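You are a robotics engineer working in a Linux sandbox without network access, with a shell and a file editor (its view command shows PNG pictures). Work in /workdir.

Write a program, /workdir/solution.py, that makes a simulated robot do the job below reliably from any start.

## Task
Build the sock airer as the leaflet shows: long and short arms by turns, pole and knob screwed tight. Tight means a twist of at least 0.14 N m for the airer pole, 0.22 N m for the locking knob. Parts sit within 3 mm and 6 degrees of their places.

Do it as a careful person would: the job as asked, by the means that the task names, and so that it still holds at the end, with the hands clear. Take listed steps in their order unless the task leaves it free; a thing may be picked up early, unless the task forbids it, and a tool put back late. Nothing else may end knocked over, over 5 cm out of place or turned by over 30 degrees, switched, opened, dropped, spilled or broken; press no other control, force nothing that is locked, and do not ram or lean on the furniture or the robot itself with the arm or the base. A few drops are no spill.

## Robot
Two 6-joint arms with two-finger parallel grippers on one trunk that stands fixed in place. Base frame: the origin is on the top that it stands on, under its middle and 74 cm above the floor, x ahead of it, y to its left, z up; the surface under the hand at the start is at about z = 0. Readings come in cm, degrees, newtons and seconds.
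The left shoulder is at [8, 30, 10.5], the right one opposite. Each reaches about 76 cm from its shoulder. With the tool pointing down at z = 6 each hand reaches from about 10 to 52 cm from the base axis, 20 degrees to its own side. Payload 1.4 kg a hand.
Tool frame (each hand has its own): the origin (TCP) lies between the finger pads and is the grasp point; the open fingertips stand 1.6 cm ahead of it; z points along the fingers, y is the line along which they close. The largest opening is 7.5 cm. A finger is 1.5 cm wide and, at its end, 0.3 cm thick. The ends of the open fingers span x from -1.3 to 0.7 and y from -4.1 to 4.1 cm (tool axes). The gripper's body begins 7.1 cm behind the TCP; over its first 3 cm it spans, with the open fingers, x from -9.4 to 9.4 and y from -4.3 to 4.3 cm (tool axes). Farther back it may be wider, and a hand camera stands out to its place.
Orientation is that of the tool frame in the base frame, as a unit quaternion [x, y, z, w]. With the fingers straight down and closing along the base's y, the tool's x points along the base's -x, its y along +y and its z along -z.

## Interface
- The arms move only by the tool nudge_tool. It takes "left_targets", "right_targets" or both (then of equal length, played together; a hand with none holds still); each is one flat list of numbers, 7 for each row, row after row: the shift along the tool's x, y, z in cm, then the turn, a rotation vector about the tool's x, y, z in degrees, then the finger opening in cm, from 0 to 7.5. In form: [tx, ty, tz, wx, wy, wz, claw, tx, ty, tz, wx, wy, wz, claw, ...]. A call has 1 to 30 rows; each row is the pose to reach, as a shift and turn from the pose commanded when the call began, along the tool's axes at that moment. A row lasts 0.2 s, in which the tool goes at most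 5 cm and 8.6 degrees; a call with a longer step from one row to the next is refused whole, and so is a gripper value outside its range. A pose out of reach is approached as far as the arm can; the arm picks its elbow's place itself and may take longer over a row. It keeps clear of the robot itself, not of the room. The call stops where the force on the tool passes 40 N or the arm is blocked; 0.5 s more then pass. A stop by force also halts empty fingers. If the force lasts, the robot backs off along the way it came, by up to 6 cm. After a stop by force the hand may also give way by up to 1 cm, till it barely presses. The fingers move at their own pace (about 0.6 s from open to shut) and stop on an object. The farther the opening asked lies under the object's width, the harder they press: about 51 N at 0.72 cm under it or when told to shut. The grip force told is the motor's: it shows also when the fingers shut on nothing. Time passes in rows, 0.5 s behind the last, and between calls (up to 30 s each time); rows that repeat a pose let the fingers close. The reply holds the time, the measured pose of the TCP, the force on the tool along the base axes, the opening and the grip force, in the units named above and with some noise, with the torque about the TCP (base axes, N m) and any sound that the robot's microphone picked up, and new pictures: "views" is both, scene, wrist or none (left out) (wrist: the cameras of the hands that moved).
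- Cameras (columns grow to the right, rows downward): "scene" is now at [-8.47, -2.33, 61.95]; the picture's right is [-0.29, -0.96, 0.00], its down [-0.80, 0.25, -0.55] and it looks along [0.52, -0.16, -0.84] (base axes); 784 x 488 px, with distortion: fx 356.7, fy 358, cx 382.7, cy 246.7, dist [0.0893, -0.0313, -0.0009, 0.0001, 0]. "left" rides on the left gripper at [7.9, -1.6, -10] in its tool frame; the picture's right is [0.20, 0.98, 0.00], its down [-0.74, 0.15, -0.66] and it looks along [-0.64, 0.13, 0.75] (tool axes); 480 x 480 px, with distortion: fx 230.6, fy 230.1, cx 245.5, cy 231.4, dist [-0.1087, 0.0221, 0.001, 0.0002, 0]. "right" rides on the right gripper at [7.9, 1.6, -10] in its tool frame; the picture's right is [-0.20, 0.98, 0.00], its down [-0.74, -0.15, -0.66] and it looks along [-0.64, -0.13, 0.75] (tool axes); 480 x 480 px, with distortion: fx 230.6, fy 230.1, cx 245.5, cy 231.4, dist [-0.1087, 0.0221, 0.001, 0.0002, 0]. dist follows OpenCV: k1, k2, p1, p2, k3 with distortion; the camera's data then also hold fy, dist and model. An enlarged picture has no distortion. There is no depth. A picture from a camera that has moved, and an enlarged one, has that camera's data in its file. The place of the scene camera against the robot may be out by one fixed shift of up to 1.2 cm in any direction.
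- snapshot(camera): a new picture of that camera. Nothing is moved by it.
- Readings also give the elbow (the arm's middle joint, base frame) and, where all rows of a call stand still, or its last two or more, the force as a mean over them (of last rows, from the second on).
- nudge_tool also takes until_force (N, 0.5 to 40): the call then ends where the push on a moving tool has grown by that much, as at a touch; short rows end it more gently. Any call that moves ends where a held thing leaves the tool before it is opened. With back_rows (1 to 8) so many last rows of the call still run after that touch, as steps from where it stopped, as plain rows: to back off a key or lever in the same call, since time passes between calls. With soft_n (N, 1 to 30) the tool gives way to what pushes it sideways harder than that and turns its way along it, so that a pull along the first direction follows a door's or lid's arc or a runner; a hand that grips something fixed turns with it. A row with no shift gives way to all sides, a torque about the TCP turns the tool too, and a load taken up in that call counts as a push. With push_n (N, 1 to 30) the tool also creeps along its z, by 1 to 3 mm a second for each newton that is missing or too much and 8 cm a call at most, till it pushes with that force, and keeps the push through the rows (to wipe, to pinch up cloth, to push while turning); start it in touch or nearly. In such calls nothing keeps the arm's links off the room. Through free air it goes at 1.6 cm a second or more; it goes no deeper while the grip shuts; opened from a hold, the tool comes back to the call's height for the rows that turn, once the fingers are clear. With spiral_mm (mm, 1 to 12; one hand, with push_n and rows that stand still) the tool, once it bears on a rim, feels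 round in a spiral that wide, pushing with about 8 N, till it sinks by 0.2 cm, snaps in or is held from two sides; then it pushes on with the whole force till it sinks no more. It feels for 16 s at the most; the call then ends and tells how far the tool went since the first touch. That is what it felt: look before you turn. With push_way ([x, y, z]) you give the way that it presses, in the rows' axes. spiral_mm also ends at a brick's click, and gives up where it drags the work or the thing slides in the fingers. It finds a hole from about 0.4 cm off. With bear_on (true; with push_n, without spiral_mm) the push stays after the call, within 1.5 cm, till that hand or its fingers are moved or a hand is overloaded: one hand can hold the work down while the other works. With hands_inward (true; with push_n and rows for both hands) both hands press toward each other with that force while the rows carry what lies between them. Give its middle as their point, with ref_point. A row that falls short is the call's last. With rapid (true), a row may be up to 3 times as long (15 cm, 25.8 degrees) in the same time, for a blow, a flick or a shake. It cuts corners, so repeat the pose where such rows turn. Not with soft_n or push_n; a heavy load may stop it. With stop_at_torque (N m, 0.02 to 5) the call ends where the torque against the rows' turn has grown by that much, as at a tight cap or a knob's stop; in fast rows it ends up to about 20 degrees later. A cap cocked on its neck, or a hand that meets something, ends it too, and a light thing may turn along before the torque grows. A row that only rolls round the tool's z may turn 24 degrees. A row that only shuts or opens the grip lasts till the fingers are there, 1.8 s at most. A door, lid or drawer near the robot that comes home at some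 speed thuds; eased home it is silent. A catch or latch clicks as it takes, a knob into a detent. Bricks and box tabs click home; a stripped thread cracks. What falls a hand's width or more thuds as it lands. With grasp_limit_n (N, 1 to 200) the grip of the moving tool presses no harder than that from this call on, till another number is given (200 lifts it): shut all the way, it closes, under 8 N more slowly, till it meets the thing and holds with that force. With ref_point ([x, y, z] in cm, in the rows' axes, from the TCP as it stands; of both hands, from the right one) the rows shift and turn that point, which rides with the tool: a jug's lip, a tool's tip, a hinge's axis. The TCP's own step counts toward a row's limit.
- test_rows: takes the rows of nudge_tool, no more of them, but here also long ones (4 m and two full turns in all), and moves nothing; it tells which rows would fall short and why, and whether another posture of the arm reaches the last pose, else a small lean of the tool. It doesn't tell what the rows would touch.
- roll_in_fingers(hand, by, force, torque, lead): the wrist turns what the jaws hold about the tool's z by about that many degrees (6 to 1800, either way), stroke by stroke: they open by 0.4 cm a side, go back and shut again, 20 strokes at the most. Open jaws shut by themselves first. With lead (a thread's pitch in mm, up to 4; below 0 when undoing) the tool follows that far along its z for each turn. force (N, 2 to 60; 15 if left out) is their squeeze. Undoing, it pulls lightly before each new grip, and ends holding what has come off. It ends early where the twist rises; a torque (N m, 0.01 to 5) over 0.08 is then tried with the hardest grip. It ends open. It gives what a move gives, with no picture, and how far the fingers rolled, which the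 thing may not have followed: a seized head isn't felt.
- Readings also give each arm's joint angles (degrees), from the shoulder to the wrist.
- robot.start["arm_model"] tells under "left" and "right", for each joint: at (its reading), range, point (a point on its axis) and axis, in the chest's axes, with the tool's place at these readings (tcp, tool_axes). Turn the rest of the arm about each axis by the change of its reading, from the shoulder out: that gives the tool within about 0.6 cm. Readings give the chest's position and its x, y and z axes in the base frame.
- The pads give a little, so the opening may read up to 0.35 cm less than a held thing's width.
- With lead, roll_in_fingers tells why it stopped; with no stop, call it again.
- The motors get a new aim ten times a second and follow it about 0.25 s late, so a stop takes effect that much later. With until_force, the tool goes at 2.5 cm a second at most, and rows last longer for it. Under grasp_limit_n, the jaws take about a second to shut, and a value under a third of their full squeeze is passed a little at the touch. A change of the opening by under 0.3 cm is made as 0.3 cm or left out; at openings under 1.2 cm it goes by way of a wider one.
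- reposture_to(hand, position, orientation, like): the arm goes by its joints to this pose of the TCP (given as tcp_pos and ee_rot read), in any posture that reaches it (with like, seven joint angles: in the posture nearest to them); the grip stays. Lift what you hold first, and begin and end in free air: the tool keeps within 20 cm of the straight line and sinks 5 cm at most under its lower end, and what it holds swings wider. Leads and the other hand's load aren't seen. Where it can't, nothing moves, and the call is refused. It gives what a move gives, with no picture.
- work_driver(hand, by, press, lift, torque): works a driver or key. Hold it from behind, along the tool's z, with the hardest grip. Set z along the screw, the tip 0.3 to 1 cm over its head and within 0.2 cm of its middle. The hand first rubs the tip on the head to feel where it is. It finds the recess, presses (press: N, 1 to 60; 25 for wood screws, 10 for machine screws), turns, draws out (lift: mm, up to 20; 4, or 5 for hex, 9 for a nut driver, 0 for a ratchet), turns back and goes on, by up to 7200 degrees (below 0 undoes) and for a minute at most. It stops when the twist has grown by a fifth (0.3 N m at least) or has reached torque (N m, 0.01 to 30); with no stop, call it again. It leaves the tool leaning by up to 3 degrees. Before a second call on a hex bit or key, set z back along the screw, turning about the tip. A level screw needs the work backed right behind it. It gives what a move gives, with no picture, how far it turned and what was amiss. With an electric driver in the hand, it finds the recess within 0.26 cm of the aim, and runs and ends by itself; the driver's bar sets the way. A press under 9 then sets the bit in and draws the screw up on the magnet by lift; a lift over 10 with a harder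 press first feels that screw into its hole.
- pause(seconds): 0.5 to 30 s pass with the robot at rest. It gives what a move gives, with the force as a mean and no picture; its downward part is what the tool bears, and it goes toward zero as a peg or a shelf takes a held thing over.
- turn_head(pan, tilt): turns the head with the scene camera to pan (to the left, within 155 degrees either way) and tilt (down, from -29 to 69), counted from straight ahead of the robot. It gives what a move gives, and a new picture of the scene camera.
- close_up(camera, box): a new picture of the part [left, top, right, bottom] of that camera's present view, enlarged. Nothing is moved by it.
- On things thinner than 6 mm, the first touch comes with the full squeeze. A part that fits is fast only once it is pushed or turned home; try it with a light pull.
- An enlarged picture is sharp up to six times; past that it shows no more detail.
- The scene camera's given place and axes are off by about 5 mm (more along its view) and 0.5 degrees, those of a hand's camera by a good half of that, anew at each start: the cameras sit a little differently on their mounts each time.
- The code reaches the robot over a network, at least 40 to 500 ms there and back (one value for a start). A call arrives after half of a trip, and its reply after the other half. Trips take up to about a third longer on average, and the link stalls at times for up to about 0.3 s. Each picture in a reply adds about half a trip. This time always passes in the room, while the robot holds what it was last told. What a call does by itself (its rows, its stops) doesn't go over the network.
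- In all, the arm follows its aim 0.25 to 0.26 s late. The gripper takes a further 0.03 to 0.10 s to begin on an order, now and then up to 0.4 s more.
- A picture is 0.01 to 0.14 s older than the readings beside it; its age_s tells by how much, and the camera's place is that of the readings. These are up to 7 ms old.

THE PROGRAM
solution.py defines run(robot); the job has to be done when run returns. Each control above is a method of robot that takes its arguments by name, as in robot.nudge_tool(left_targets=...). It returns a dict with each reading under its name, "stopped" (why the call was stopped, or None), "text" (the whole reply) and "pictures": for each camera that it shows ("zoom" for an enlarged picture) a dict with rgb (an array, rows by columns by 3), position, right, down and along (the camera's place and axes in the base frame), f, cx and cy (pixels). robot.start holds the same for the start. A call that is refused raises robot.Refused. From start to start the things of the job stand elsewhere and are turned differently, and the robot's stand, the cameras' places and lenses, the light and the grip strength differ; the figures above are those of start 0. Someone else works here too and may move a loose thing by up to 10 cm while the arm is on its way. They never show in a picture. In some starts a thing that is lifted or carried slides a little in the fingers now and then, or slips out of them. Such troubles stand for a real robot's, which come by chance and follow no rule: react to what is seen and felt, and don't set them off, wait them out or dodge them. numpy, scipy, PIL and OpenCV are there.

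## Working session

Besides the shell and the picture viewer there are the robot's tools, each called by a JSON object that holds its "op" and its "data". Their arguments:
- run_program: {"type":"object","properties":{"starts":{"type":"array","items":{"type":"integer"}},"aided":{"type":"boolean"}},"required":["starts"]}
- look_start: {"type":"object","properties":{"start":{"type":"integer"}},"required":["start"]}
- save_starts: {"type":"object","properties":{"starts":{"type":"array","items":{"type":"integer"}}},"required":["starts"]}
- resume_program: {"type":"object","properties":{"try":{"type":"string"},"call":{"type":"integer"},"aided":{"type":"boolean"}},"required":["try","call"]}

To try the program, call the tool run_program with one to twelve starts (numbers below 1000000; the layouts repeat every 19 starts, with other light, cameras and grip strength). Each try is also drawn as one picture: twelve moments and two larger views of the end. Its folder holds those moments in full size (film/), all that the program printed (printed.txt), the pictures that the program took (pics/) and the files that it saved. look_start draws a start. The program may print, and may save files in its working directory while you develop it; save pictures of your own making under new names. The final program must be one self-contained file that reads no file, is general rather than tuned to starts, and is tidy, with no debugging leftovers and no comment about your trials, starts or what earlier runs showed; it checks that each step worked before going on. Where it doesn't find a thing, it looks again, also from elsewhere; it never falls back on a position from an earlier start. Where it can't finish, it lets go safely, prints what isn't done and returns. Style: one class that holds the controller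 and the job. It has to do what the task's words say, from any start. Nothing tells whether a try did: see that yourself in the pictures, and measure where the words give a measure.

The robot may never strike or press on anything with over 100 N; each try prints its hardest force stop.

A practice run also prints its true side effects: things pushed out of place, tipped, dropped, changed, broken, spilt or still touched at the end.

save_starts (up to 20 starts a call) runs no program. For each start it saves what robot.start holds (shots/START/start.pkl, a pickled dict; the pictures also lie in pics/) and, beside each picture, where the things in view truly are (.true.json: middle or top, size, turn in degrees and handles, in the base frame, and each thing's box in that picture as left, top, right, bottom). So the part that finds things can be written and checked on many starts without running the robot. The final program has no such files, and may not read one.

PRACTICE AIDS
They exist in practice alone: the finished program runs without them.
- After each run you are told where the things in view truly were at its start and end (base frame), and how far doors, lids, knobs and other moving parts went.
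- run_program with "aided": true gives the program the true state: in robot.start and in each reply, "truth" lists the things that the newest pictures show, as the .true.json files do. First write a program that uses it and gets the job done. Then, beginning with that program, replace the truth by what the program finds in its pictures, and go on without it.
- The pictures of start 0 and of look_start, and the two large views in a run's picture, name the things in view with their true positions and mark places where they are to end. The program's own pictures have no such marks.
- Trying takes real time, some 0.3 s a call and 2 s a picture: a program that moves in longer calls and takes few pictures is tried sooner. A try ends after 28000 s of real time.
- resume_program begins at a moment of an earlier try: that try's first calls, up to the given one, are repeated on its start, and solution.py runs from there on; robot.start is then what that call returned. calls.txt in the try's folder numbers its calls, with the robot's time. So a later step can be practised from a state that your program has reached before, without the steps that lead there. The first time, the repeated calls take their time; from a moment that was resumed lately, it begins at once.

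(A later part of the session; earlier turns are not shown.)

```bash
cd /workdir; cat dev/p5_fit.py
```

```text
    # ------------------------------------------------------------ fitting

    def reach_line(self):
        """The heading in which the right arm reaches to the airer."""
        return self.bearing("right", self.where("foot")[:3, 3])

    def over(self, name, height):
        """The tool's pose that holds the part this far over its seat."""
        base = self.where(HANDLING[kind_of(name)].base)
        return base @ shift(z=height) @ self.seats[name] @ self.relation("right", name)[0]

    def offset(self, name):
        """How far the part's tip is from where it belongs, in the seat's axes."""
        how = HANDLING[kind_of(name)]
        return apply(inv(self.seats[name]) @ self.relation(name, how.base)[0], how.tip) - how.tip

    def mounted(self):
        return [name for name, part in self.parts.items() if part.parent not in (None, *HANDS)]

    def settle(self):
        """Allows for the play of the parts that lie loose on the airer. An arm sags a little in its pocket."""
        for name in self.mounted():
            if name in ARMS and name in self.done:
                self.put(name, "hub", self.seats[name] @ SAG, sigmas(1.2, 1.2, 0.04, 0.04))
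            elif name not in THREADS:
                self.loosen(name, sigmas(0.5, 1.0, 0.02, 0.01))

    def agreement(self, camera, picture, names):
        """Fits the parts to a picture. Tells how well the first one and its surroundings match."""
        shares = list(self.fit(camera, picture, names).values()) if picture else []
        return min(shares[0], max(shares[1:])) if len(shares) > 1 else 0

    def watch(self, name, cameras=("right", "scene")):
        """Looks at a part and its place together."""
        how = HANDLING[kind_of(name)]
        points = [apply(self.where(name), how.tip), apply(self.where(how.base) @ self.seats[name], how.tip)]
        if name in ARMS:
            points.append(apply(self.where(name), (2, 0, 0)))
        if self.parts[name].parent == "right":
            self.loosen(name, [0.002, 0.02, 0.002, 0.05, 0.01, 0.05], self.pads("right", name))
        self.loosen("foot", sigmas(0, 0, 0.03, 0))
        self.settle()
        names = list(dict.fromkeys([name, how.base, *self.mounted()]))
        views, before = [(camera, self.enlarge(camera, points, 3.5), names) for camera in cameras], self.belief()
        seen = [self.agreement(*view) for view in views]
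        if min(seen) < SEEN:
            first = self.belief()
            self.believe(before)
            self.mistrust()
            again = [self.agreement(*view) for view in views]
            if sum(again) > sum(seen) + 0.12:
                seen = again
            else:
                self.believe(first)
        self.note_state("watch", name, how.base)
        if not any(seen):
            raise Setback(f"the {name} and its place don't look as they should")

    def creep(self, name, low):
        """Lowers the held part in short steps, keeping its tip over its place against the joints' friction."""
        for _ in range(8):
            miss = self.offset(name)
            if miss[2] < low + 0.06 and norm(miss[:2]) < 0.055:
                break
            here, goal = self.where("right"), self.over(name, max(miss[2] - 0.2, low))
            self.move("right", between(shift(z=goal[2, 3] - here[2, 3]) @ here, goal, 0.6))

    def start_in(self, name):
        """Brings the held part over its place and lowers it till it is in by half a centimetre."""
        how = HANDLING[kind_of(name)]
        self.travel("right", self.over(name, how.clear))
        self.check_hold("right", name)
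        if not self.ready(name):
            raise Setback(f"the {name} has slid too far in the fingers")
        self.watch(name, ["right"])
        for _ in range(5):
            self.move("right", self.over(name, how.rim + 0.6), speed=1.0)
            self.watch(name)
            self.creep(name, how.rim + 0.1)
            self.note_state("crept", name, how.base)
            self.move("right", shift(z=how.rim - 0.55 - self.offset(name)[2]) @ self.where("right"), speed=0.3)
            self.watch(name)
            if self.offset(name)[2] < how.rim - 0.2:
                return
        raise Setback(f"the {name} doesn't go in")

    def push_home(self, name):
        base = HANDLING[kind_of(name)].base
        for _ in range(4):
            self.move("right", self.over(name, -0.12), speed=0.6)
            self.watch(name)
            if self.offset(name)[2] < 0.1:
                return self.put(name, base, self.relation(name, base)[0], sigmas(0.5, 1, 0.02, 0.05))
        raise Setback(f"the {name} doesn't go home")

    def twist(self):
        """The torque against the right hand's clockwise turn round the airer's axis, in N m."""
        lever = (self.where("right") - self.where("pole"))[:3, 3] / 100
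        return self.now["right_wrist_torque"][2] + np.cross(lever, self.now["right_contact_force"])[2]

    def screw_grip(self, name, turned):
        """The tool's pose on a part on its thread, turned from the line of reach."""
        how = HANDLING[name]
        return (tool_pose(apply(self.where(name), how.point), self.reach_line() + turned, how.tilts[0])
                @ shift(z=-how.depth))

    def stroke(self, name, degrees, **options):
        """Turns the gripped part clockwise, following its thread."""
        lead, start = THREADS[name][0] / 360, self.where("right")
        stopped = self.move("right", *arc(start, self.where("pole"), -degrees, -lead * degrees), spin=8.0, **options)
        turned = wrap(tool_yaw(start) - tool_yaw(self.where("right")))
        self.parts[name].pose = self.parts[name].pose @ upright((0, 0, -lead * turned), -turned)
        return stopped

    def regrip(self, name, force):
        grip, here = self.screw_grip(name, HANDLING[name].aside), self.where("right")
        self.move("right", *arc(here, self.where("pole"), wrap(tool_yaw(grip) - tool_yaw(here)))[:-1], grip, spin=8.0)
        if abs(self.set_grip("right", 0, force) - HANDLING[name].width) > 0.4:
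            raise Setback(f"the right hand missed the {name}")

    def tighten(self, name, friction):
        """Turns on in short steps till the twist is well over what counts as tight. Tells whether it got there.
        No stop is used for this, as the arm springs back from one and would undo the turn."""
        tight, twists = THREADS[name][1], [0.0]
        for _ in range(28):
            self.stroke(name, 2.5)
            twists.append(self.twist() - friction)
            if np.mean(twists[-3:]) > 1.9 * tight or np.sum(np.array(twists) > 1.4 * tight) > 8:
                break
        print(f"The {name} took a twist of {np.mean(twists[-3:]):.2f} N m.")
        self.note_state(f"twists {np.round(twists, 2)} friction {friction:.2f}", name, HANDLING[name].base)
        return np.mean(twists[-3:]) > 1.3 * tight

    def screw(self, name):
        """Turns the part down its thread, stroke by stroke, and tightens it on its seat."""
        how, stop, frictions = HANDLING[name], 0.22, []
        if self.parts[name].parent == "right":
            self.put(name, how.base, self.seats[name] @ shift(z=self.offset(name)[2]), sigmas(0.1, 0, 0.01, 0.05))
        else:
            self.arms["right"].hold = self.holds[name][0]
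            self.travel("right", self.away("right", self.screw_grip(name, 0), 5), how.gape)
            self.watch(name)
            self.move("right", self.screw_grip(name, 0), speed=1.0)
            self.regrip(name, 35)
        for count in range(70):
            stopped = self.stroke(name, 2 * how.aside, stop_at_torque=stop)
            self.note_state(f"stroke {self.twist():.2f}", name, how.base)
            if not stopped:
                frictions.append(self.twist())
            self.set_grip("right", how.width + 1.2)
            if stopped or count % 10 == 0:
                self.loosen(name, sigmas(0, 13 * (name == "knob"), 0, 0.1))
                self.watch(name, ["right"])
            self.regrip(name, 35)
            if stopped and self.offset(name)[2] < 0.25:
                if self.tighten(name, np.median(frictions or [0.1])):
                    return
                self.set_grip("right", how.width + 1.2)
                self.regrip(name, 35)
            stop = min(stop + 0.03 * stopped, 0.4)
        raise Setback(f"the {name} doesn't come tight")

    def aside(self, name):
        """The heading, from the line of reach, at which an arm goes in. No long arm is to point at a near shoulder."""
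        distance = norm(self.where("foot")[:2, 3] - self.arms["right"].points[0, :2])
        return np.interp(distance, (19, 24), (18, ARM.aside)) if "short" in name else ARM.aside

    def pocket(self, name):
        """The seat of the next free pocket for this arm, and how far it lies to the left of where it is wanted."""
        taken = {round(heading(self.seats[n]) / 45) % 8: kind_of(n) for n in self.mounted() if n in ARMS}
        wanted = self.reach_line() + self.aside(name) - heading(self.where("hub"))
        ahead = {k: (45 * k - wanted + 35) % 360 - 35 for k in range(8) if k not in taken
                 and all((k - j) % 2 == (kind != kind_of(name)) for j, kind in taken.items())}
        k = min(ahead, key=ahead.get)
        return turn("z", 45 * k) @ shift(ARM_ROOT, 0, ARM.seat), ahead[k]

    def swing(self, degrees):
        """Turns the hub clockwise by an arm that lies loosely between the fingers."""
        self.set_grip("right", 1.5)
        self.move("right", *arc(self.where("right"), self.where("hub"), -degrees - 6 * np.sign(degrees)))
        self.parts["hub"].pose = self.parts["hub"].pose @ turn("z", -degrees)
        self.loosen("hub", sigmas(0, 3, 0, 0))

    def turn_hub(self, degrees):
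        """Comes back to whichever arm on the hub is handiest, and turns the hub clockwise by it."""
        hub, hold = self.where("hub"), self.holds["long"][0]
        gaps, options = self.gauge("right", ["hub", *ARMS]), []
        for name, yaw in product(set(self.mounted()) & set(ARMS), (0, 180)):
            grasp = tool_pose((6, 0, -0.6), yaw, 30) @ shift(z=-hold.depth)
            ends = [hub @ turn("z", -t * degrees) @ self.seats[name] @ grasp for t in (0, 1.1)]
            options.append((min(self.ease("right", end, gaps, hold.gape) for end in ends) - yaw / 900, name, grasp))
        _, name, grasp = max(options, key=lambda option: option[0])
        self.arms["right"].hold = hold
        self.travel("right", self.away("right", self.where(name) @ grasp, 5), hold.gape)
        self.watch(name)
        self.move("right", self.where(name) @ grasp, speed=1.0)
        self.swing(degrees)
        self.withdraw("right", 5)
        self.watch(name)

    def make_room(self, name, ease):
        """Turns the hub if its arms leave the hands little ease at a part under them. Tells whether it did."""
        for degrees in (22, -22, 45, -45) if ease < 0.2 and self.done & set(ARMS) else ():
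            before = self.belief()
            self.parts["hub"].pose = self.parts["hub"].pose @ turn("z", -degrees)
            choice = self.choose(name, self.where(name))
            self.believe(before)
            if choice and choice.ease > ease + 0.4:
                self.turn_hub(degrees)
                return True
        return False

    def present_pocket(self, name):
        """Turns the hub till a pocket for this arm is within reach. An arm that lies on the airer is laid aside."""
        for _ in range(6):
            if name not in ARMS or self.pocket(name)[1] < 25:
                return
            if name not in self.parts:
                self.find(name)
            if self.parts[name].parent or self.where(name)[2, 3] > 12:
                self.fetch(name)
                self.set_down("right")
            else:
                self.turn_hub(np.clip(wrap(self.pocket(name)[1]), -45, 45))
        raise Setback("the hub doesn't turn")

    def seated(self, name):
        """Whether the part is on its seat, or on its thread on the way there."""
        how = HANDLING[kind_of(name)]
        miss = (inv(self.seats[name]) @ self.relation(name, how.base)[0])[:3, 3]
        slack = how.rim if name in THREADS.keys() - self.done else 0
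        return norm(miss[:2]) < 0.3 and abs(miss[2]) < 0.25 + slack and lean(self.where(name)) < 6

    def mount(self, name):
        """Fits one part, and sees that it stays on its seat with the hand off it."""
        how = HANDLING[kind_of(name)]
        for hand in HANDS:
            if self.held(hand) not in (None, name):
                self.set_down(hand)
        if name not in self.mounted():
            for _ in range(2):  # Making room to fetch the part may turn its pocket away again.
                self.present_pocket(name)
                self.fetch(name)
            facing = tool_yaw(self.where(how.base) @ self.relation("right", name)[0])
            self.seats[name] = (self.pocket(name)[0] if name in ARMS
                                else upright((0, 0, how.seat), self.reach_line() + how.aside - facing))
            self.start_in(name)
            if name not in THREADS:
                self.push_home(name)
            if name in ARMS:
                following = [arm for arm in ARMS if arm not in self.mounted()]
                ahead = self.pocket(following[0])[1] if following else self.aside(name)
                if ahead > 15:
                    self.swing(min(ahead, 95))
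        if name in THREADS:
            self.screw(name)
        self.withdraw("right", 5)
        self.loosen(name, sigmas(0.5, 0, 0.02, 0.1))
        self.watch(name)
        if not self.seated(name):
            raise Setback(f"the {name} doesn't sit right")
        self.done.add(name)

    # ------------------------------------------------------------ the job as a whole

    def retreat(self, hand):
        """Lifts a held part out of its place, or opens an empty hand and draws it back from things."""
        name, here, hold = self.held(hand), self.where(hand), self.arms[hand].hold
        if name in self.seats and HANDLING[kind_of(name)].base in self.parts and norm(self.offset(name)[:2]) < 1.5:
            rise = HANDLING[kind_of(name)].clear - self.offset(name)[2]
            self.move(hand, shift(z=max(rise, 0)) @ here, speed=1.0)
        elif hold and not name:
            self.set_grip(hand, hold.gape)
            gaps = self.gauge(hand)
            ways = [here, self.away(hand, here, back=5), self.away(hand, here, up=4)]
            self.move(hand, max(ways, key=lambda way: min(gaps(self.inverse(hand, way)[0], hold.gape).min(), 3)))

    def verify(self, name):
        """Looks whether a part is where it was. One that was let go near its seat may have fallen into it."""
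        base, shape, screwed = HANDLING[kind_of(name)].base, self.shapes[kind_of(name)], name in THREADS
        if name not in self.parts and name in self.seats and base in ("foot", *self.done):
            self.put(name, base, self.seats[name] @ shift(z=0.5 * screwed), sigmas(2, 1, 0.05, 0.4 if screwed else 0.1))
        spin = 13 * (shape.period == 45)
        doubts = [sigmas(0, spin, 0, 0), sigmas(4, spin + 2, 0.3, 0.6), sigmas(12, spin + 2, 0.4, 0.8)]
        if name not in self.mounted():
            if name in self.parts and not self.recognise(name, "scene", [sigmas(1, spin + 1, 0.2, 0.1)]):
                self.forget(name)
        elif not self.spot(name, "scene", doubts, need=0.58):
            self.forget(name)
        elif name not in self.done:
            if not self.coloured(name, "scene"):
                self.forget(name)
            elif not self.seated(name):
                self.put(name, None, self.where(name), sigmas(2, 2, 0.3, 0.3))
            elif not screwed:
                self.done.add(name)

    def review(self):
        """Looks the bench and the airer over, but for the parts that are held or pinned down by others."""
        for hand in HANDS:
            self.park(hand)
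        self.face()
        if not self.spot("foot", "scene", [sigmas(0, 0, 0.2, 0), sigmas(0, 0, 5, 0)]):
            raise Setback("the foot isn't where it was")
        fixed = {self.held(hand) for hand in HANDS} | (self.done & set(THREADS))
        if self.done & set(ARMS):
            self.settle()
            self.read_hub()
            fixed |= {"hub", *ARMS} if "cover" in self.done else {"hub"}
        for name in ORDER:
            if name not in fixed:
                self.verify(name)
        self.take_stock("scene")

    def recover(self, afresh):
        """Gets back to a known state after a setback. To begin afresh, whatever is held is laid down."""
        self.mistrust()
        for hand in HANDS:
            name = self.held(hand)
            if name and not self.grips(hand):
                self.forget(name)
        for hand in sorted(HANDS, key=lambda hand: self.held(hand) is not None):
            self.retreat(hand)
            name = self.held(hand)
            if name in ARMS:
                self.recognise(name, "scene", [sigmas(1, 1, 0.2, 0.2)])
            if name and (afresh or not self.sees_hold(hand, name)):
                self.put_away(hand)
        self.review()

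    def next_part(self):
        """The leaflet's next part. Of like arms, one that was begun comes first, then the nearest to the airer."""
        def distance(name):
            if name in self.parts and self.parts[name].parent:
                return -1
            if name not in self.parts or name in self.seats:
                return 0
            return norm((self.where(name) - self.where("foot"))[:2, 3])

        left = [name for name in ORDER if name not in self.done]
        return min((name for name in left if kind_of(name) == kind_of(left[0])), key=distance)

    def build(self):
        """Fits part after part, recovering from each setback, till all is done or nothing helps."""
        setbacks, troubled = 0, False
        while len(self.done) < len(ORDER) and setbacks < 10:
            try:
                if "foot" not in self.parts:
                    self.survey()
                elif troubled:
                    self.recover(afresh=setbacks % 4 == 0)
                troubled = False
                name = self.next_part()
                self.mount(name)
                print(f"The {name} is fitted.")
                if name in ARMS and self.done >= set(ARMS):
                    self.review()
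                setbacks = 0
            except (Setback, self.robot.Refused) as setback:
                print(f"Setback: {setback}.")
                setbacks, troubled = setbacks + 1, True

    def finish(self):
        """Lets go of everything, takes the hands clear and tells how the job stands."""
        for hand in HANDS:
            with suppress(Setback, self.robot.Refused):
                self.retreat(hand)
                if self.held(hand):
                    self.put_away(hand)
                self.park(hand)
        missing = [name for name in ORDER if name not in self.done or not self.seated(name)]
        print("Not fitted: " + ", ".join(missing) + "." if missing else "The airer is built.")

    def note_state(self, *what):
        pass
```

```bash
cd /workdir; cat dev/dbg.py; cat /tmp/fake.py; cat /tmp/t4.py; cat /tmp/sub.py; cat /tmp/skim.sh
```

```text
import os,json,pickle,traceback,sys
from airer import *
import rec
from rec import Rec
np.set_printoptions(linewidth=200,suppress=True)
class Dev(SockAirer):
    out='ov'; logf=None
    def log(s,*a):
        if s.robot.robot is None: print(*a); return
        if Dev.logf is None: Dev.logf=open('dev.txt','w')
        print(*a,file=Dev.logf,flush=True)
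    def note(s,camera,picture,shares,surprise):
        n=s.robot.n
        if getattr(s,'quiet',0): return
        s.log(f'[{n}] fit {camera} x{picture["f"]/s.lenses[camera]["f"]:.1f}',' '.join(f'{k.replace(" ","")}:{v:.2f}' for k,v in shares.items() if v or k==next(iter(shares))),f'sur {surprise:.1f}')
        if s.robot.robot is not None and n<=s.robot.upto: return
        im=picture['rgb'][:,:,::-1].copy()
        for k,name in enumerate(shares):
            pts,_=s.edges_of(name,camera,picture)
            for a in project(picture,apply(s.relation(name,camera+' camera')[0],pts)): cv2.circle(im,(int(a[0]*16),int(a[1]*16)),10,[(0,0,255),(0,255,0),(0,255,255)][min(k,2)],-1,cv2.LINE_AA,4)
        os.makedirs(s.out,exist_ok=True); f=f'{s.out}/{n:04d}.jpg'
        if getattr(s,'lastn',None)==n: s.k+=1; f=f'{s.out}/{n:04d}_{s.k}.jpg'
        else: s.k=0
        s.lastn=n; cv2.imwrite(f,im)
    def note_state(s,tag,name,rel):
        seat=s.seats.get(name) if rel else None
        h=rel if rel in HANDS else s.parts[name].parent if s.parts[name].parent in HANDS else 'right'; r=s.now
        m,g=s.relation(name,rel); sd=np.sqrt(np.diag(g@s.cov@g.T))
        if rel in HANDS:
            hold=s.arms[rel].hold; d=to_step(inv(hold.pose)@inv(m)); txt=f'{rel} dev {d[3:].round(2)} {np.degrees(d[:3]).round(1)}'
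        elif seat is not None: txt=f'off {s.offset(name).round(2)} {np.degrees(to_step(inv(seat)@m)[:3]).round(1)}'
        else: txt=f'at {m[:3,3].round(2)}'
        s.log(f'[{s.robot.n}] {tag} {name} {txt} sd {sd[3:].max():.2f} F{r[h+"_contact_force"]} Tz {r[h+"_wrist_torque"][2]} o{r[h+"_opening"]} g{r[h+"_grip_force"]}',r['stopped'] or '',*[l for l in r['text'].split('\n') if 'sound' in l or 'hear' in l])
    def show(s,name,rel=None):
        m,g=s.relation(name,rel); st=to_step(m); sd=np.sqrt(np.diag(g@s.cov@g.T))
        s.log(f'   {name}@{rel}',st[3:].round(2),np.degrees(st[:3]).round(1),'sd',sd[3:].round(3),np.degrees(sd[:3]).round(2))
    def truth(s,*names):
        for t in s.robot.snapshot(camera='scene').get('truth') or []:
            if any(n in t['name'] for n in names): s.log('   TRUE',t['name'],t['centre'],t['yaw'],t['tilt'],t['foot_top_z'])
    def checkpoint(s,tag):
        s.log(f'== checkpoint {tag} call {s.robot.n} t={s.now["time_s"]}')
        if s.robot.robot is None: return
        d={k:v for k,v in s.__dict__.items() if k not in('robot','shapes','holds','stances')}; d=dict(d,parts={n:SimpleNamespace(**{k:v for k,v in vars(p).items() if k!='shape'}) for n,p in s.parts.items()})
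        pickle.dump((s.robot.n,d),open(f'ck_{tag.replace(" ","")}.pkl','wb'))
    @classmethod
    def restore(c,robot,run,tag,upto=0,replay=None):
        n,d=pickle.load(open(rec.folder(run)+f'/ck_{tag.replace(" ","")}.pkl','rb'))
        s=c.__new__(c); s.__dict__.update(d); s.shapes=make_shapes(); s.holds={k:make_holds(k) for k in HANDLING}
        if not hasattr(s,'done'):
            s.done={n for n in s.parts if s.parts[n].parent not in (None,*HANDS)}
            for a in s.arms.values(): a.hold=None
        s.__dict__.setdefault('refuted',[])
        for hand,arm in s.arms.items():
            arm.__dict__.setdefault('barred',[])
            arm.unfolded = s.unfold(hand, arm.tool); arm.senses = np.sign(wrap(s.unfold(hand, s.forward(hand, arm.zero + 5)[0]) - arm.unfolded))
        for k,p in s.parts.items(): p.shape=s.shapes[kind_of(k)]
        if not hasattr(s,'first_cov'): s.first_cov=SockAirer(SimpleNamespace(start=rec.fill(rec.load(run)[0]))).first_cov
        s.stances=s.sample_stances()
        s.robot=Rec(robot,(replay or run) if upto else None,upto,n); return s
    def mount(s,name):
        s.checkpoint(name); s.cur=name; return super().mount(name)
    def pick(s,hand,name,hold):
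        s.fresh=s.parts[name].parent is None
        s.log(f'-- pick {name} {hand} from {s.parts[name].parent}',s.desc(name),'hold',hold.pose[:3,3].round(1),f'tilt {180-lean(hold.pose):.0f}','proper'*hold.proper,'askew'*(not np.allclose(hold.pose,hold.approach))); return super().pick(hand,name,hold)
    def desc(s,name):
        m=s.where(name); return f'mid {apply(m,s.parts[name].shape.middle).round(1)} lean {lean(m):.0f} low {lowest(s.parts[name].shape,m):.1f} x {m[:3,0].round(2)}'
    def identify(s,name,fallen,camera,picture):
        ok=super().identify(name,fallen,camera,picture)
        if fallen: s.log(f'-- identify {name} {camera}:',s.desc(name) if ok else None)
        return ok
    def weigh(s,name,guess,camera,picture,*a):
        s.quiet=True; r=super().weigh(name,guess,camera,picture,*a); s.quiet=False
        if r[0]>getattr(s,'bestev',{}).get(s.robot.n,0):
            s.bestev={s.robot.n:r[0]}; b=s.belief(); s.believe(tuple(copy(x) for x in r[1])); s.note(camera,picture,{name:r[0]},guess.rest); s.believe(b)
        return r
    def tint(s,name,*a):
        t=super().tint(name,*a)
        if not getattr(s,'quiet',0): s.log(f'   tint {name} {t:.2f}')
        return t
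    def turn_over(s,name,camera,picture,share):
        s.quiet=True; r=super().turn_over(name,camera,picture,share); s.quiet=False
        s.note(camera,picture,{name:r},0); s.log(f'-- turn_over {name} {camera} {share:.2f} -> {r:.2f}',s.desc(name)); return r
    def make_room(s,name,ease):
        r=super().make_room(name,ease)
        if ease<0.2: s.log('-- make_room',name,f'{ease:.2f}',r)
        return r
    def stand(s,hand,name):
        r=super().stand(hand,name); s.log('-- stand',hand,name,r); return r
    def put_away(s,hand):
        s.log('-- put_away',hand,s.held(hand)); return super().put_away(hand)
    def recover(s,afresh=False):
        s.log('== RECOVER',s.why); s.checkpoint(f'rec{s.robot.n}'); super().recover(afresh)
        if s.robot.start.get('truth') is not None:
            for t in s.robot.snapshot(camera='scene').get('truth') or []:
                if 'leaf' not in t['name'] and (t['tilt'] and t['tilt']>4 or kind_of(getattr(s,'cur','pole')) in t['name'] and (s.cur not in ARMS or t['foot_top_z'][0]<1 or 1.3<t['foot_top_z'][0]<16.4)): s.log('   TRUE',t['name'],t['centre'],t['yaw'],t['tilt'],t['foot_top_z'])
        s.log('   missing',[n for n in ORDER if n not in s.parts],'done',len(s.done))
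    hazard=0; drops=0; early=0; fresh=False
    def play(s,hand,postures,grip=None,**o):
        name=s.held(hand)
        if name and s.hazard and s.drops>0 and len(postures)>2 and s.grips(hand) and not s.grips(OTHER[hand]):
            k=int(s.rng.exponential(1/s.hazard*(s.bias.get(kind_of(name),1))))+1
            if len(postures)>11 and s.fresh:
                s.fresh=False
                if s.rng.uniform()<s.early/s.bias.get(kind_of(name),1): k=int(s.rng.integers(4,11))
            if k<len(postures):
                s.drops-=1; super().play(hand,postures[:k]); s.log(f'!! INJECT drop {name}',s.desc(name)); s.set_grip(hand,min(OPEN,s.arms[hand].hold.width+1.5))
                raise Setback('injected drop')
        return super().play(hand,postures,grip,**o)
    why=''
_init=Setback.__init__
def _i(e,*a): Dev.why=a[0]; _init(e,*a)
Setback.__init__=_i
def whole(s,drops=0,hazard=1/60,seed=None,bias={},early=0):
    import time,builtins; t=time.time(); c=time.process_time()
    s.drops,s.hazard,s.bias,s.early=drops,hazard,bias,early; s.rng=np.random.default_rng(seed if seed is not None else abs(hash(os.getcwd()))%99999)
    import airer
    def pr(*a):
        s.log('PRINT',*a)
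        if 'is fitted' not in a[0]: builtins.print(*(x[:110] for x in a))
    airer.print=pr
    try: s.build(); s.finish()
    except Exception:
        print(traceback.format_exc()[-700:]); s.log(traceback.format_exc())
    s.checkpoint('end'); print(f'real {time.time()-t:.0f} cpu {time.process_time()-c:.0f}')
def resume(robot,cases,more=1,calls=400,**k):
    """cases: (run, tag); the one whose time matches is taken"""
    ts=[abs(pickle.load(open(rec.folder(r)+f'/ck_{t.replace(" ","")}.pkl','rb'))[1]['now']['time_s']-robot.start['time_s']) for r,t in cases]
    r,t=cases[int(np.argmin(ts))]; s=Dev.restore(robot,r,t); s.robot.start=robot.start; print(r,t,min(ts))
    s.__dict__.pop('rng',None); goal=len(s.done)+more; n0=s.robot.n; mount=s.mount; first=[t.startswith('rec')]
    class Enough(BaseException): pass
    def m(name):
        if first[0]: first[0]=False; raise Setback('resumed')
        if len(s.done)>=goal or s.robot.n>n0+calls: raise Enough
        return mount(name)
    type(s).mount_=type(s).mount
    class D2(Dev):
        def mount(self,name): return m(name)
    s.__class__=D2
    try: whole(s,**k)
    except Enough: print('enough',sorted(s.done))
"""kinematic dry run: no pictures, looks always succeed"""
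import sys,time; sys.path.insert(0,'/workdir/dev')
from dbg import *
class Fake(Dev):
    verbose=False
    def look(s,camera,names,*a,**k): return dict.fromkeys(names,1.0)
    def log(s,*a):
        if s.verbose and a[0].startswith('--'): print(*a)
    def note_state(s,*a): pass
    def watch(s,*a,**k): pass
    def review(s): [s.park(h) for h in HANDS]
    def checkpoint(s,*a): pass
    def play(s,hand,postures,grip=None,**o):
        arm=s.arms[hand]; prev=s.forward(hand,arm.angles)[0]
        for a in postures:
            m=s.forward(hand,a)[0]; st=to_step(inv(prev)@m); prev=m
            if norm(st[3:])>5 or np.degrees(norm(st[:3]))>8.6: print('ROW TOO LONG',norm(st[3:]),np.degrees(norm(st[:3])))
            s.minroom=min(getattr(s,'minroom',99),(a-arm.limits[:,0]).min(),(arm.limits[:,1]-a).min())
            if s.held(hand): s.top=max(getattr(s,'top',0),m[2,3]); s.ncarry=getattr(s,'ncarry',0)+1
        arm.angles=np.array(postures[-1]); arm.read=prev; s.rows=getattr(s,'rows',0)+len(postures)
        return 'stop_at_torque' in o and s.offset(s.cur)[2]<0.03
    def twist(s): return 0.1 if s.offset(s.cur)[2]>0.02 else 0.7
    def set_grip(s,hand,opening,force=None):
        s.arms[hand].grip=opening; s.now[hand+'_opening']=opening or s.arms[hand].hold.width; s.now[hand+'_grip_force']=0 if opening else 40; return s.now[hand+'_opening']
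    def mount(s,name):
        s.cur=name; t=time.time(); s.minroom=99; s.rows=s.top=s.ncarry=0; SockAirer.mount(s,name); print(f'{name}: {time.time()-t:.1f}s rows {s.rows}/{s.ncarry} room {s.minroom:.0f} top {s.top:.0f}',end=' | ')
    def recover(s): raise SystemExit(s.why)
    def build(s):
        for n in ORDER: s.mount(n)
if __name__=='__main__':
    import airer; airer.print=lambda *a:None
    for r in ('020_start0','020_start5','020_start13'):
        s=Fake.restore(None,r,'pole'); s.verbose=False; s.build(); print()
import sys; sys.path.insert(0,'/workdir/dev')
from dbg import *
Dev.out='/tmp/ov'
def at(run,tag,call):
    s=Dev.restore(None,run,tag); L=rec.load(run); pic=rec.fill(L[call])['pictures']['zoom']
    k=max(n for n in L if n<=call and L[n][0] in('nudge_tool','turn_head') and not isinstance(L[n][2],str)); s.take_readings(rec.fill(L[k])); s.robot.n=call
    return s,pic
if __name__=='__main__':
  for cam,call in (('scene',172),('right',176)):
    s,pic=at('035_start172','long 4',call); s.put('hub',None,upright((23.9,-10.1,0),-14.5),sigmas(1,2,.3,.1))
    sh=s.fit(cam,pic,['hub']).get('hub',0); print(s.evidence('hub',cam,pic,sh)); r=s.turn_over('hub',cam,pic,sh); print(s.evidence('hub',cam,pic,r))
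def sub(p,*pairs):
    p='/workdir/dev/'+p; s=open(p).read()
    for a,b in zip(pairs[::2],pairs[1::2]):
        assert s.count(a)==1,(p,a,s.count(a))
        s=s.replace(a,b)
    open(p,'w').write(s)
def method(p,name,text):
    import re
    p='/workdir/dev/'+p; s=open(p).read()
    m=re.search(r'^    def '+name+r'\(.*?(?=^    def |^    @|^    # ---|\Z)',s,re.S|re.M); assert m,name
    s=s[:m.start()]+(text.strip('\n')+'\n'+('\n' if m.end()<len(s) else '') if text else '')+s[m.end():]
    open(p,'w').write(s)
#!/bin/bash
grep -E "^(--|!!|==|PRINT|   TRUE|   missing)|\] (at|down) " /workdir/runs/$1/dev.txt | grep -v -E "checkpoint|None$|^== RECOVER" | grep -v -E "turn_over.* ([0-9.]+) -> \1 " | cut -c1-${2:-150}
```

```bash
cd /workdir; /tmp/skim.sh 042_start187 170 | tail -32; echo; /tmp/skim.sh 042_start183 170 | grep -n -B8 -A12 "look as they"
```

```text
-- pick cover right from None mid [ 43.8 -13.4   0.6] lean 0 low -0.1 x [1. 0. 0.] hold [-0.3  0.4  2.1] tilt 35 proper 
[417] at cover right dev [-0.13 -0.01 -0.02] [ 0.3 -0.1 -0. ] sd 0.06 F[-0.1, 1.5, 1.8] Tz -0.01 o4.51 g0.2 
PRINT The cover is fitted.
-- pick knob right from None mid [ 39.9 -40.1   1.6] lean 0 low 0.1 x [ 0.96  0.29 -0.  ] hold [-0.4 -0.2  3. ] tilt 30  
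[451] at knob right dev [ 0.03  0.06 -0.06] [-0.  -0.   0.1] sd 0.06 F[0.2, -0.4, 3.1] Tz 0.0 o5.06 g0.1 
-- stand right knob False
-- put_away right knob
[456] down knob at [ 41.77 -42.57   1.1 ] sd 0.23 F[1.1, -0.2, 1.6] Tz 0.01 o3.3 g40.9 
-- turn_over knob scene 0.79 -> 0.95 mid [ 38.3 -42.5   2.4] lean 94 low 0.7 x [ 0.29 -0.19 -0.94]
-- identify knob scene: mid [ 38.3 -42.5   2.4] lean 94 low 0.7 x [ 0.29 -0.19 -0.94]
-- pick knob right from None mid [ 38.3 -42.5   2.4] lean 94 low 0.7 x [ 0.29 -0.19 -0.94] hold [-0.9  0.2  2.4] tilt 80  
-- turn_over knob right 0.73 -> 0.80 mid [ 38.9 -42.8   1.9] lean 94 low 0.2 x [ 0.26 -0.15 -0.95]
[470] at knob right dev [-0.03 -0.02  0.01] [0.3 0.1 0.2] sd 0.06 F[1.3, -1.8, 1.7] Tz 0.03 o5.08 g0.0 
-- stand right knob False
-- put_away right knob
[477] down knob at [ 39.91 -44.47   1.13] sd 0.23 F[1.4, -1.3, 1.3] Tz 0.01 o3.28 g41.3 
-- turn_over knob scene 0.70 -> 0.77 mid [ 41.2 -42.7   2. ] lean 94 low 0.2 x [-0.15  0.09 -0.98]
-- identify knob scene: mid [ 41.2 -42.7   2. ] lean 94 low 0.2 x [-0.15  0.09 -0.98]
-- pick knob right from None mid [ 41.2 -42.7   2. ] lean 94 low 0.2 x [-0.15  0.09 -0.98] hold [-0.7  0.   1.7] tilt 130  
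[490] at knob right dev [-0.11  0.08  0.07] [-0.3 -0.2  0. ] sd 0.06 F[0.2, -1.2, 3.5] Tz 0.01 o5.06 g0.2 
-- stand right knob False
-- pick knob left from right mid [36.8 11.  14.4] lean 61 low 12.7 x [-0.03  0.5  -0.87] hold [0.  0.3 3.1] tilt 20  
[506] at knob left dev [-0.13  0.03  0.07] [ 0.  -0.3  0.1] sd 0.24 F[-2.3, 0.3, 1.2] Tz 0.01 o5.0 g0.5 
[517] down knob at [41.06 -5.94  0.02] sd 0.26 F[-0.7, 0.0, 1.7] Tz 0.03 o3.25 g40.1 
-- stand left knob True
-- pick knob right from None mid [41.  -6.   1.6] lean 0 low 0.0 x [ 0.72  0.69 -0.  ] hold [-0.5  0.3  3. ] tilt 36 proper 
[529] at knob right dev [-0.02 -0.04  0.04] [-0.2 -0.1 -0.2] sd 0.06 F[1.5, 2.1, 1.4] Tz -0.06 o5.96 g0.1 
PRINT Setback: the knob can't be got into the right hold.
   missing [] done 11
PRINT The knob took a twist of 0.42 N m.
PRINT The knob is fitted.
PRINT The airer is built.

25--- pick short 1 right from None mid [ 22.2 -45.4   3. ] lean 0 low 1.1 x [ 1. -0. -0.] hold [ 4.5  0.  -0.1] tilt 30 proper 
26-[304] at short 1 right dev [0.05 0.02 0.05] [ 0.  -0.   0.1] sd 0.08 F[2.0, -1.8, 1.6] Tz -0.04 o2.62 g0.0 
27-PRINT The short 1 is fitted.
28--- pick short 2 right from None mid [ 22.2 -49.8   3. ] lean 0 low 1.1 x [ 1.  0. -0.] hold [ 4.5  0.  -0.1] tilt 30 proper 
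29-[338] at short 2 right dev [ 0.09 -0.03 -0.02] [-0.  -0.3 -0.6] sd 0.07 F[-1.7, -1.0, 2.9] Tz 0.01 o2.62 g0.1 
30-PRINT The short 2 is fitted.
31--- pick short 3 right from None mid [ 22.3 -54.2   3. ] lean 0 low 1.1 x [ 1.  0. -0.] hold [ 4.5  0.  -0.1] tilt 30 proper 
32-[368] at short 3 right dev [0.03 0.07 0.09] [-0.4 -0.   0. ] sd 0.07 F[-2.6, 3.0, 0.1] Tz 0.07 o2.62 g0.1 
33:PRINT Setback: the short 3 and its place don't look as they should.
34--- turn_over short 3 scene 0.00 -> 0.94 mid [ 31.7 -18.7  22.5] lean 25 low 20.3 x [ 0.62  0.66 -0.42]
35-   missing [] done 8
36-[415] down short 3 at [ 12.51 -62.5    3.26] sd 0.53 F[-1.4, 0.6, 9.9] Tz -0.04 o0.81 g35.2 
37--- stand right short 3 True
38--- pick short 3 right from None mid [ 16. -66.   1.] lean 11 low 0.0 x [ 0.71 -0.68 -0.18] hold [ 4.5  0.  -0.1] tilt 30 proper 
39-[423] at short 3 right dev [0.03 0.04 0.11] [-0.2  0.2 -0.1] sd 0.10 F[-1.6, 0.1, 1.7] Tz 0.05 o2.62 g0.1 
40-PRINT The short 3 is fitted.
41--- pick short 4 right from None mid [ 22.1 -58.5   2.9] lean 0 low 1.0 x [1. 0. 0.] hold [ 4.5  0.  -0.1] tilt 30 proper 
42-[457] at short 4 right dev [-0.01  0.04 -0.04] [-0.1  0.3 -0. ] sd 0.08 F[-1.9, -0.1, 2.5] Tz 0.07 o2.62 g0.1 
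43-PRINT The short 4 is fitted.
44--- pick cover left from None mid [31.5 18.7  0.6] lean 0 low -0.0 x [ 1. -0.  0.] hold [-0.1  0.1  2.3] tilt 10  
45-[508] at cover left dev [-0.07  0.09 -0.04] [-0.3 -0.1  0. ] sd 0.24 F[3.0, -0.8, 4.0] Tz -0.06 o4.7 g0.1 
```

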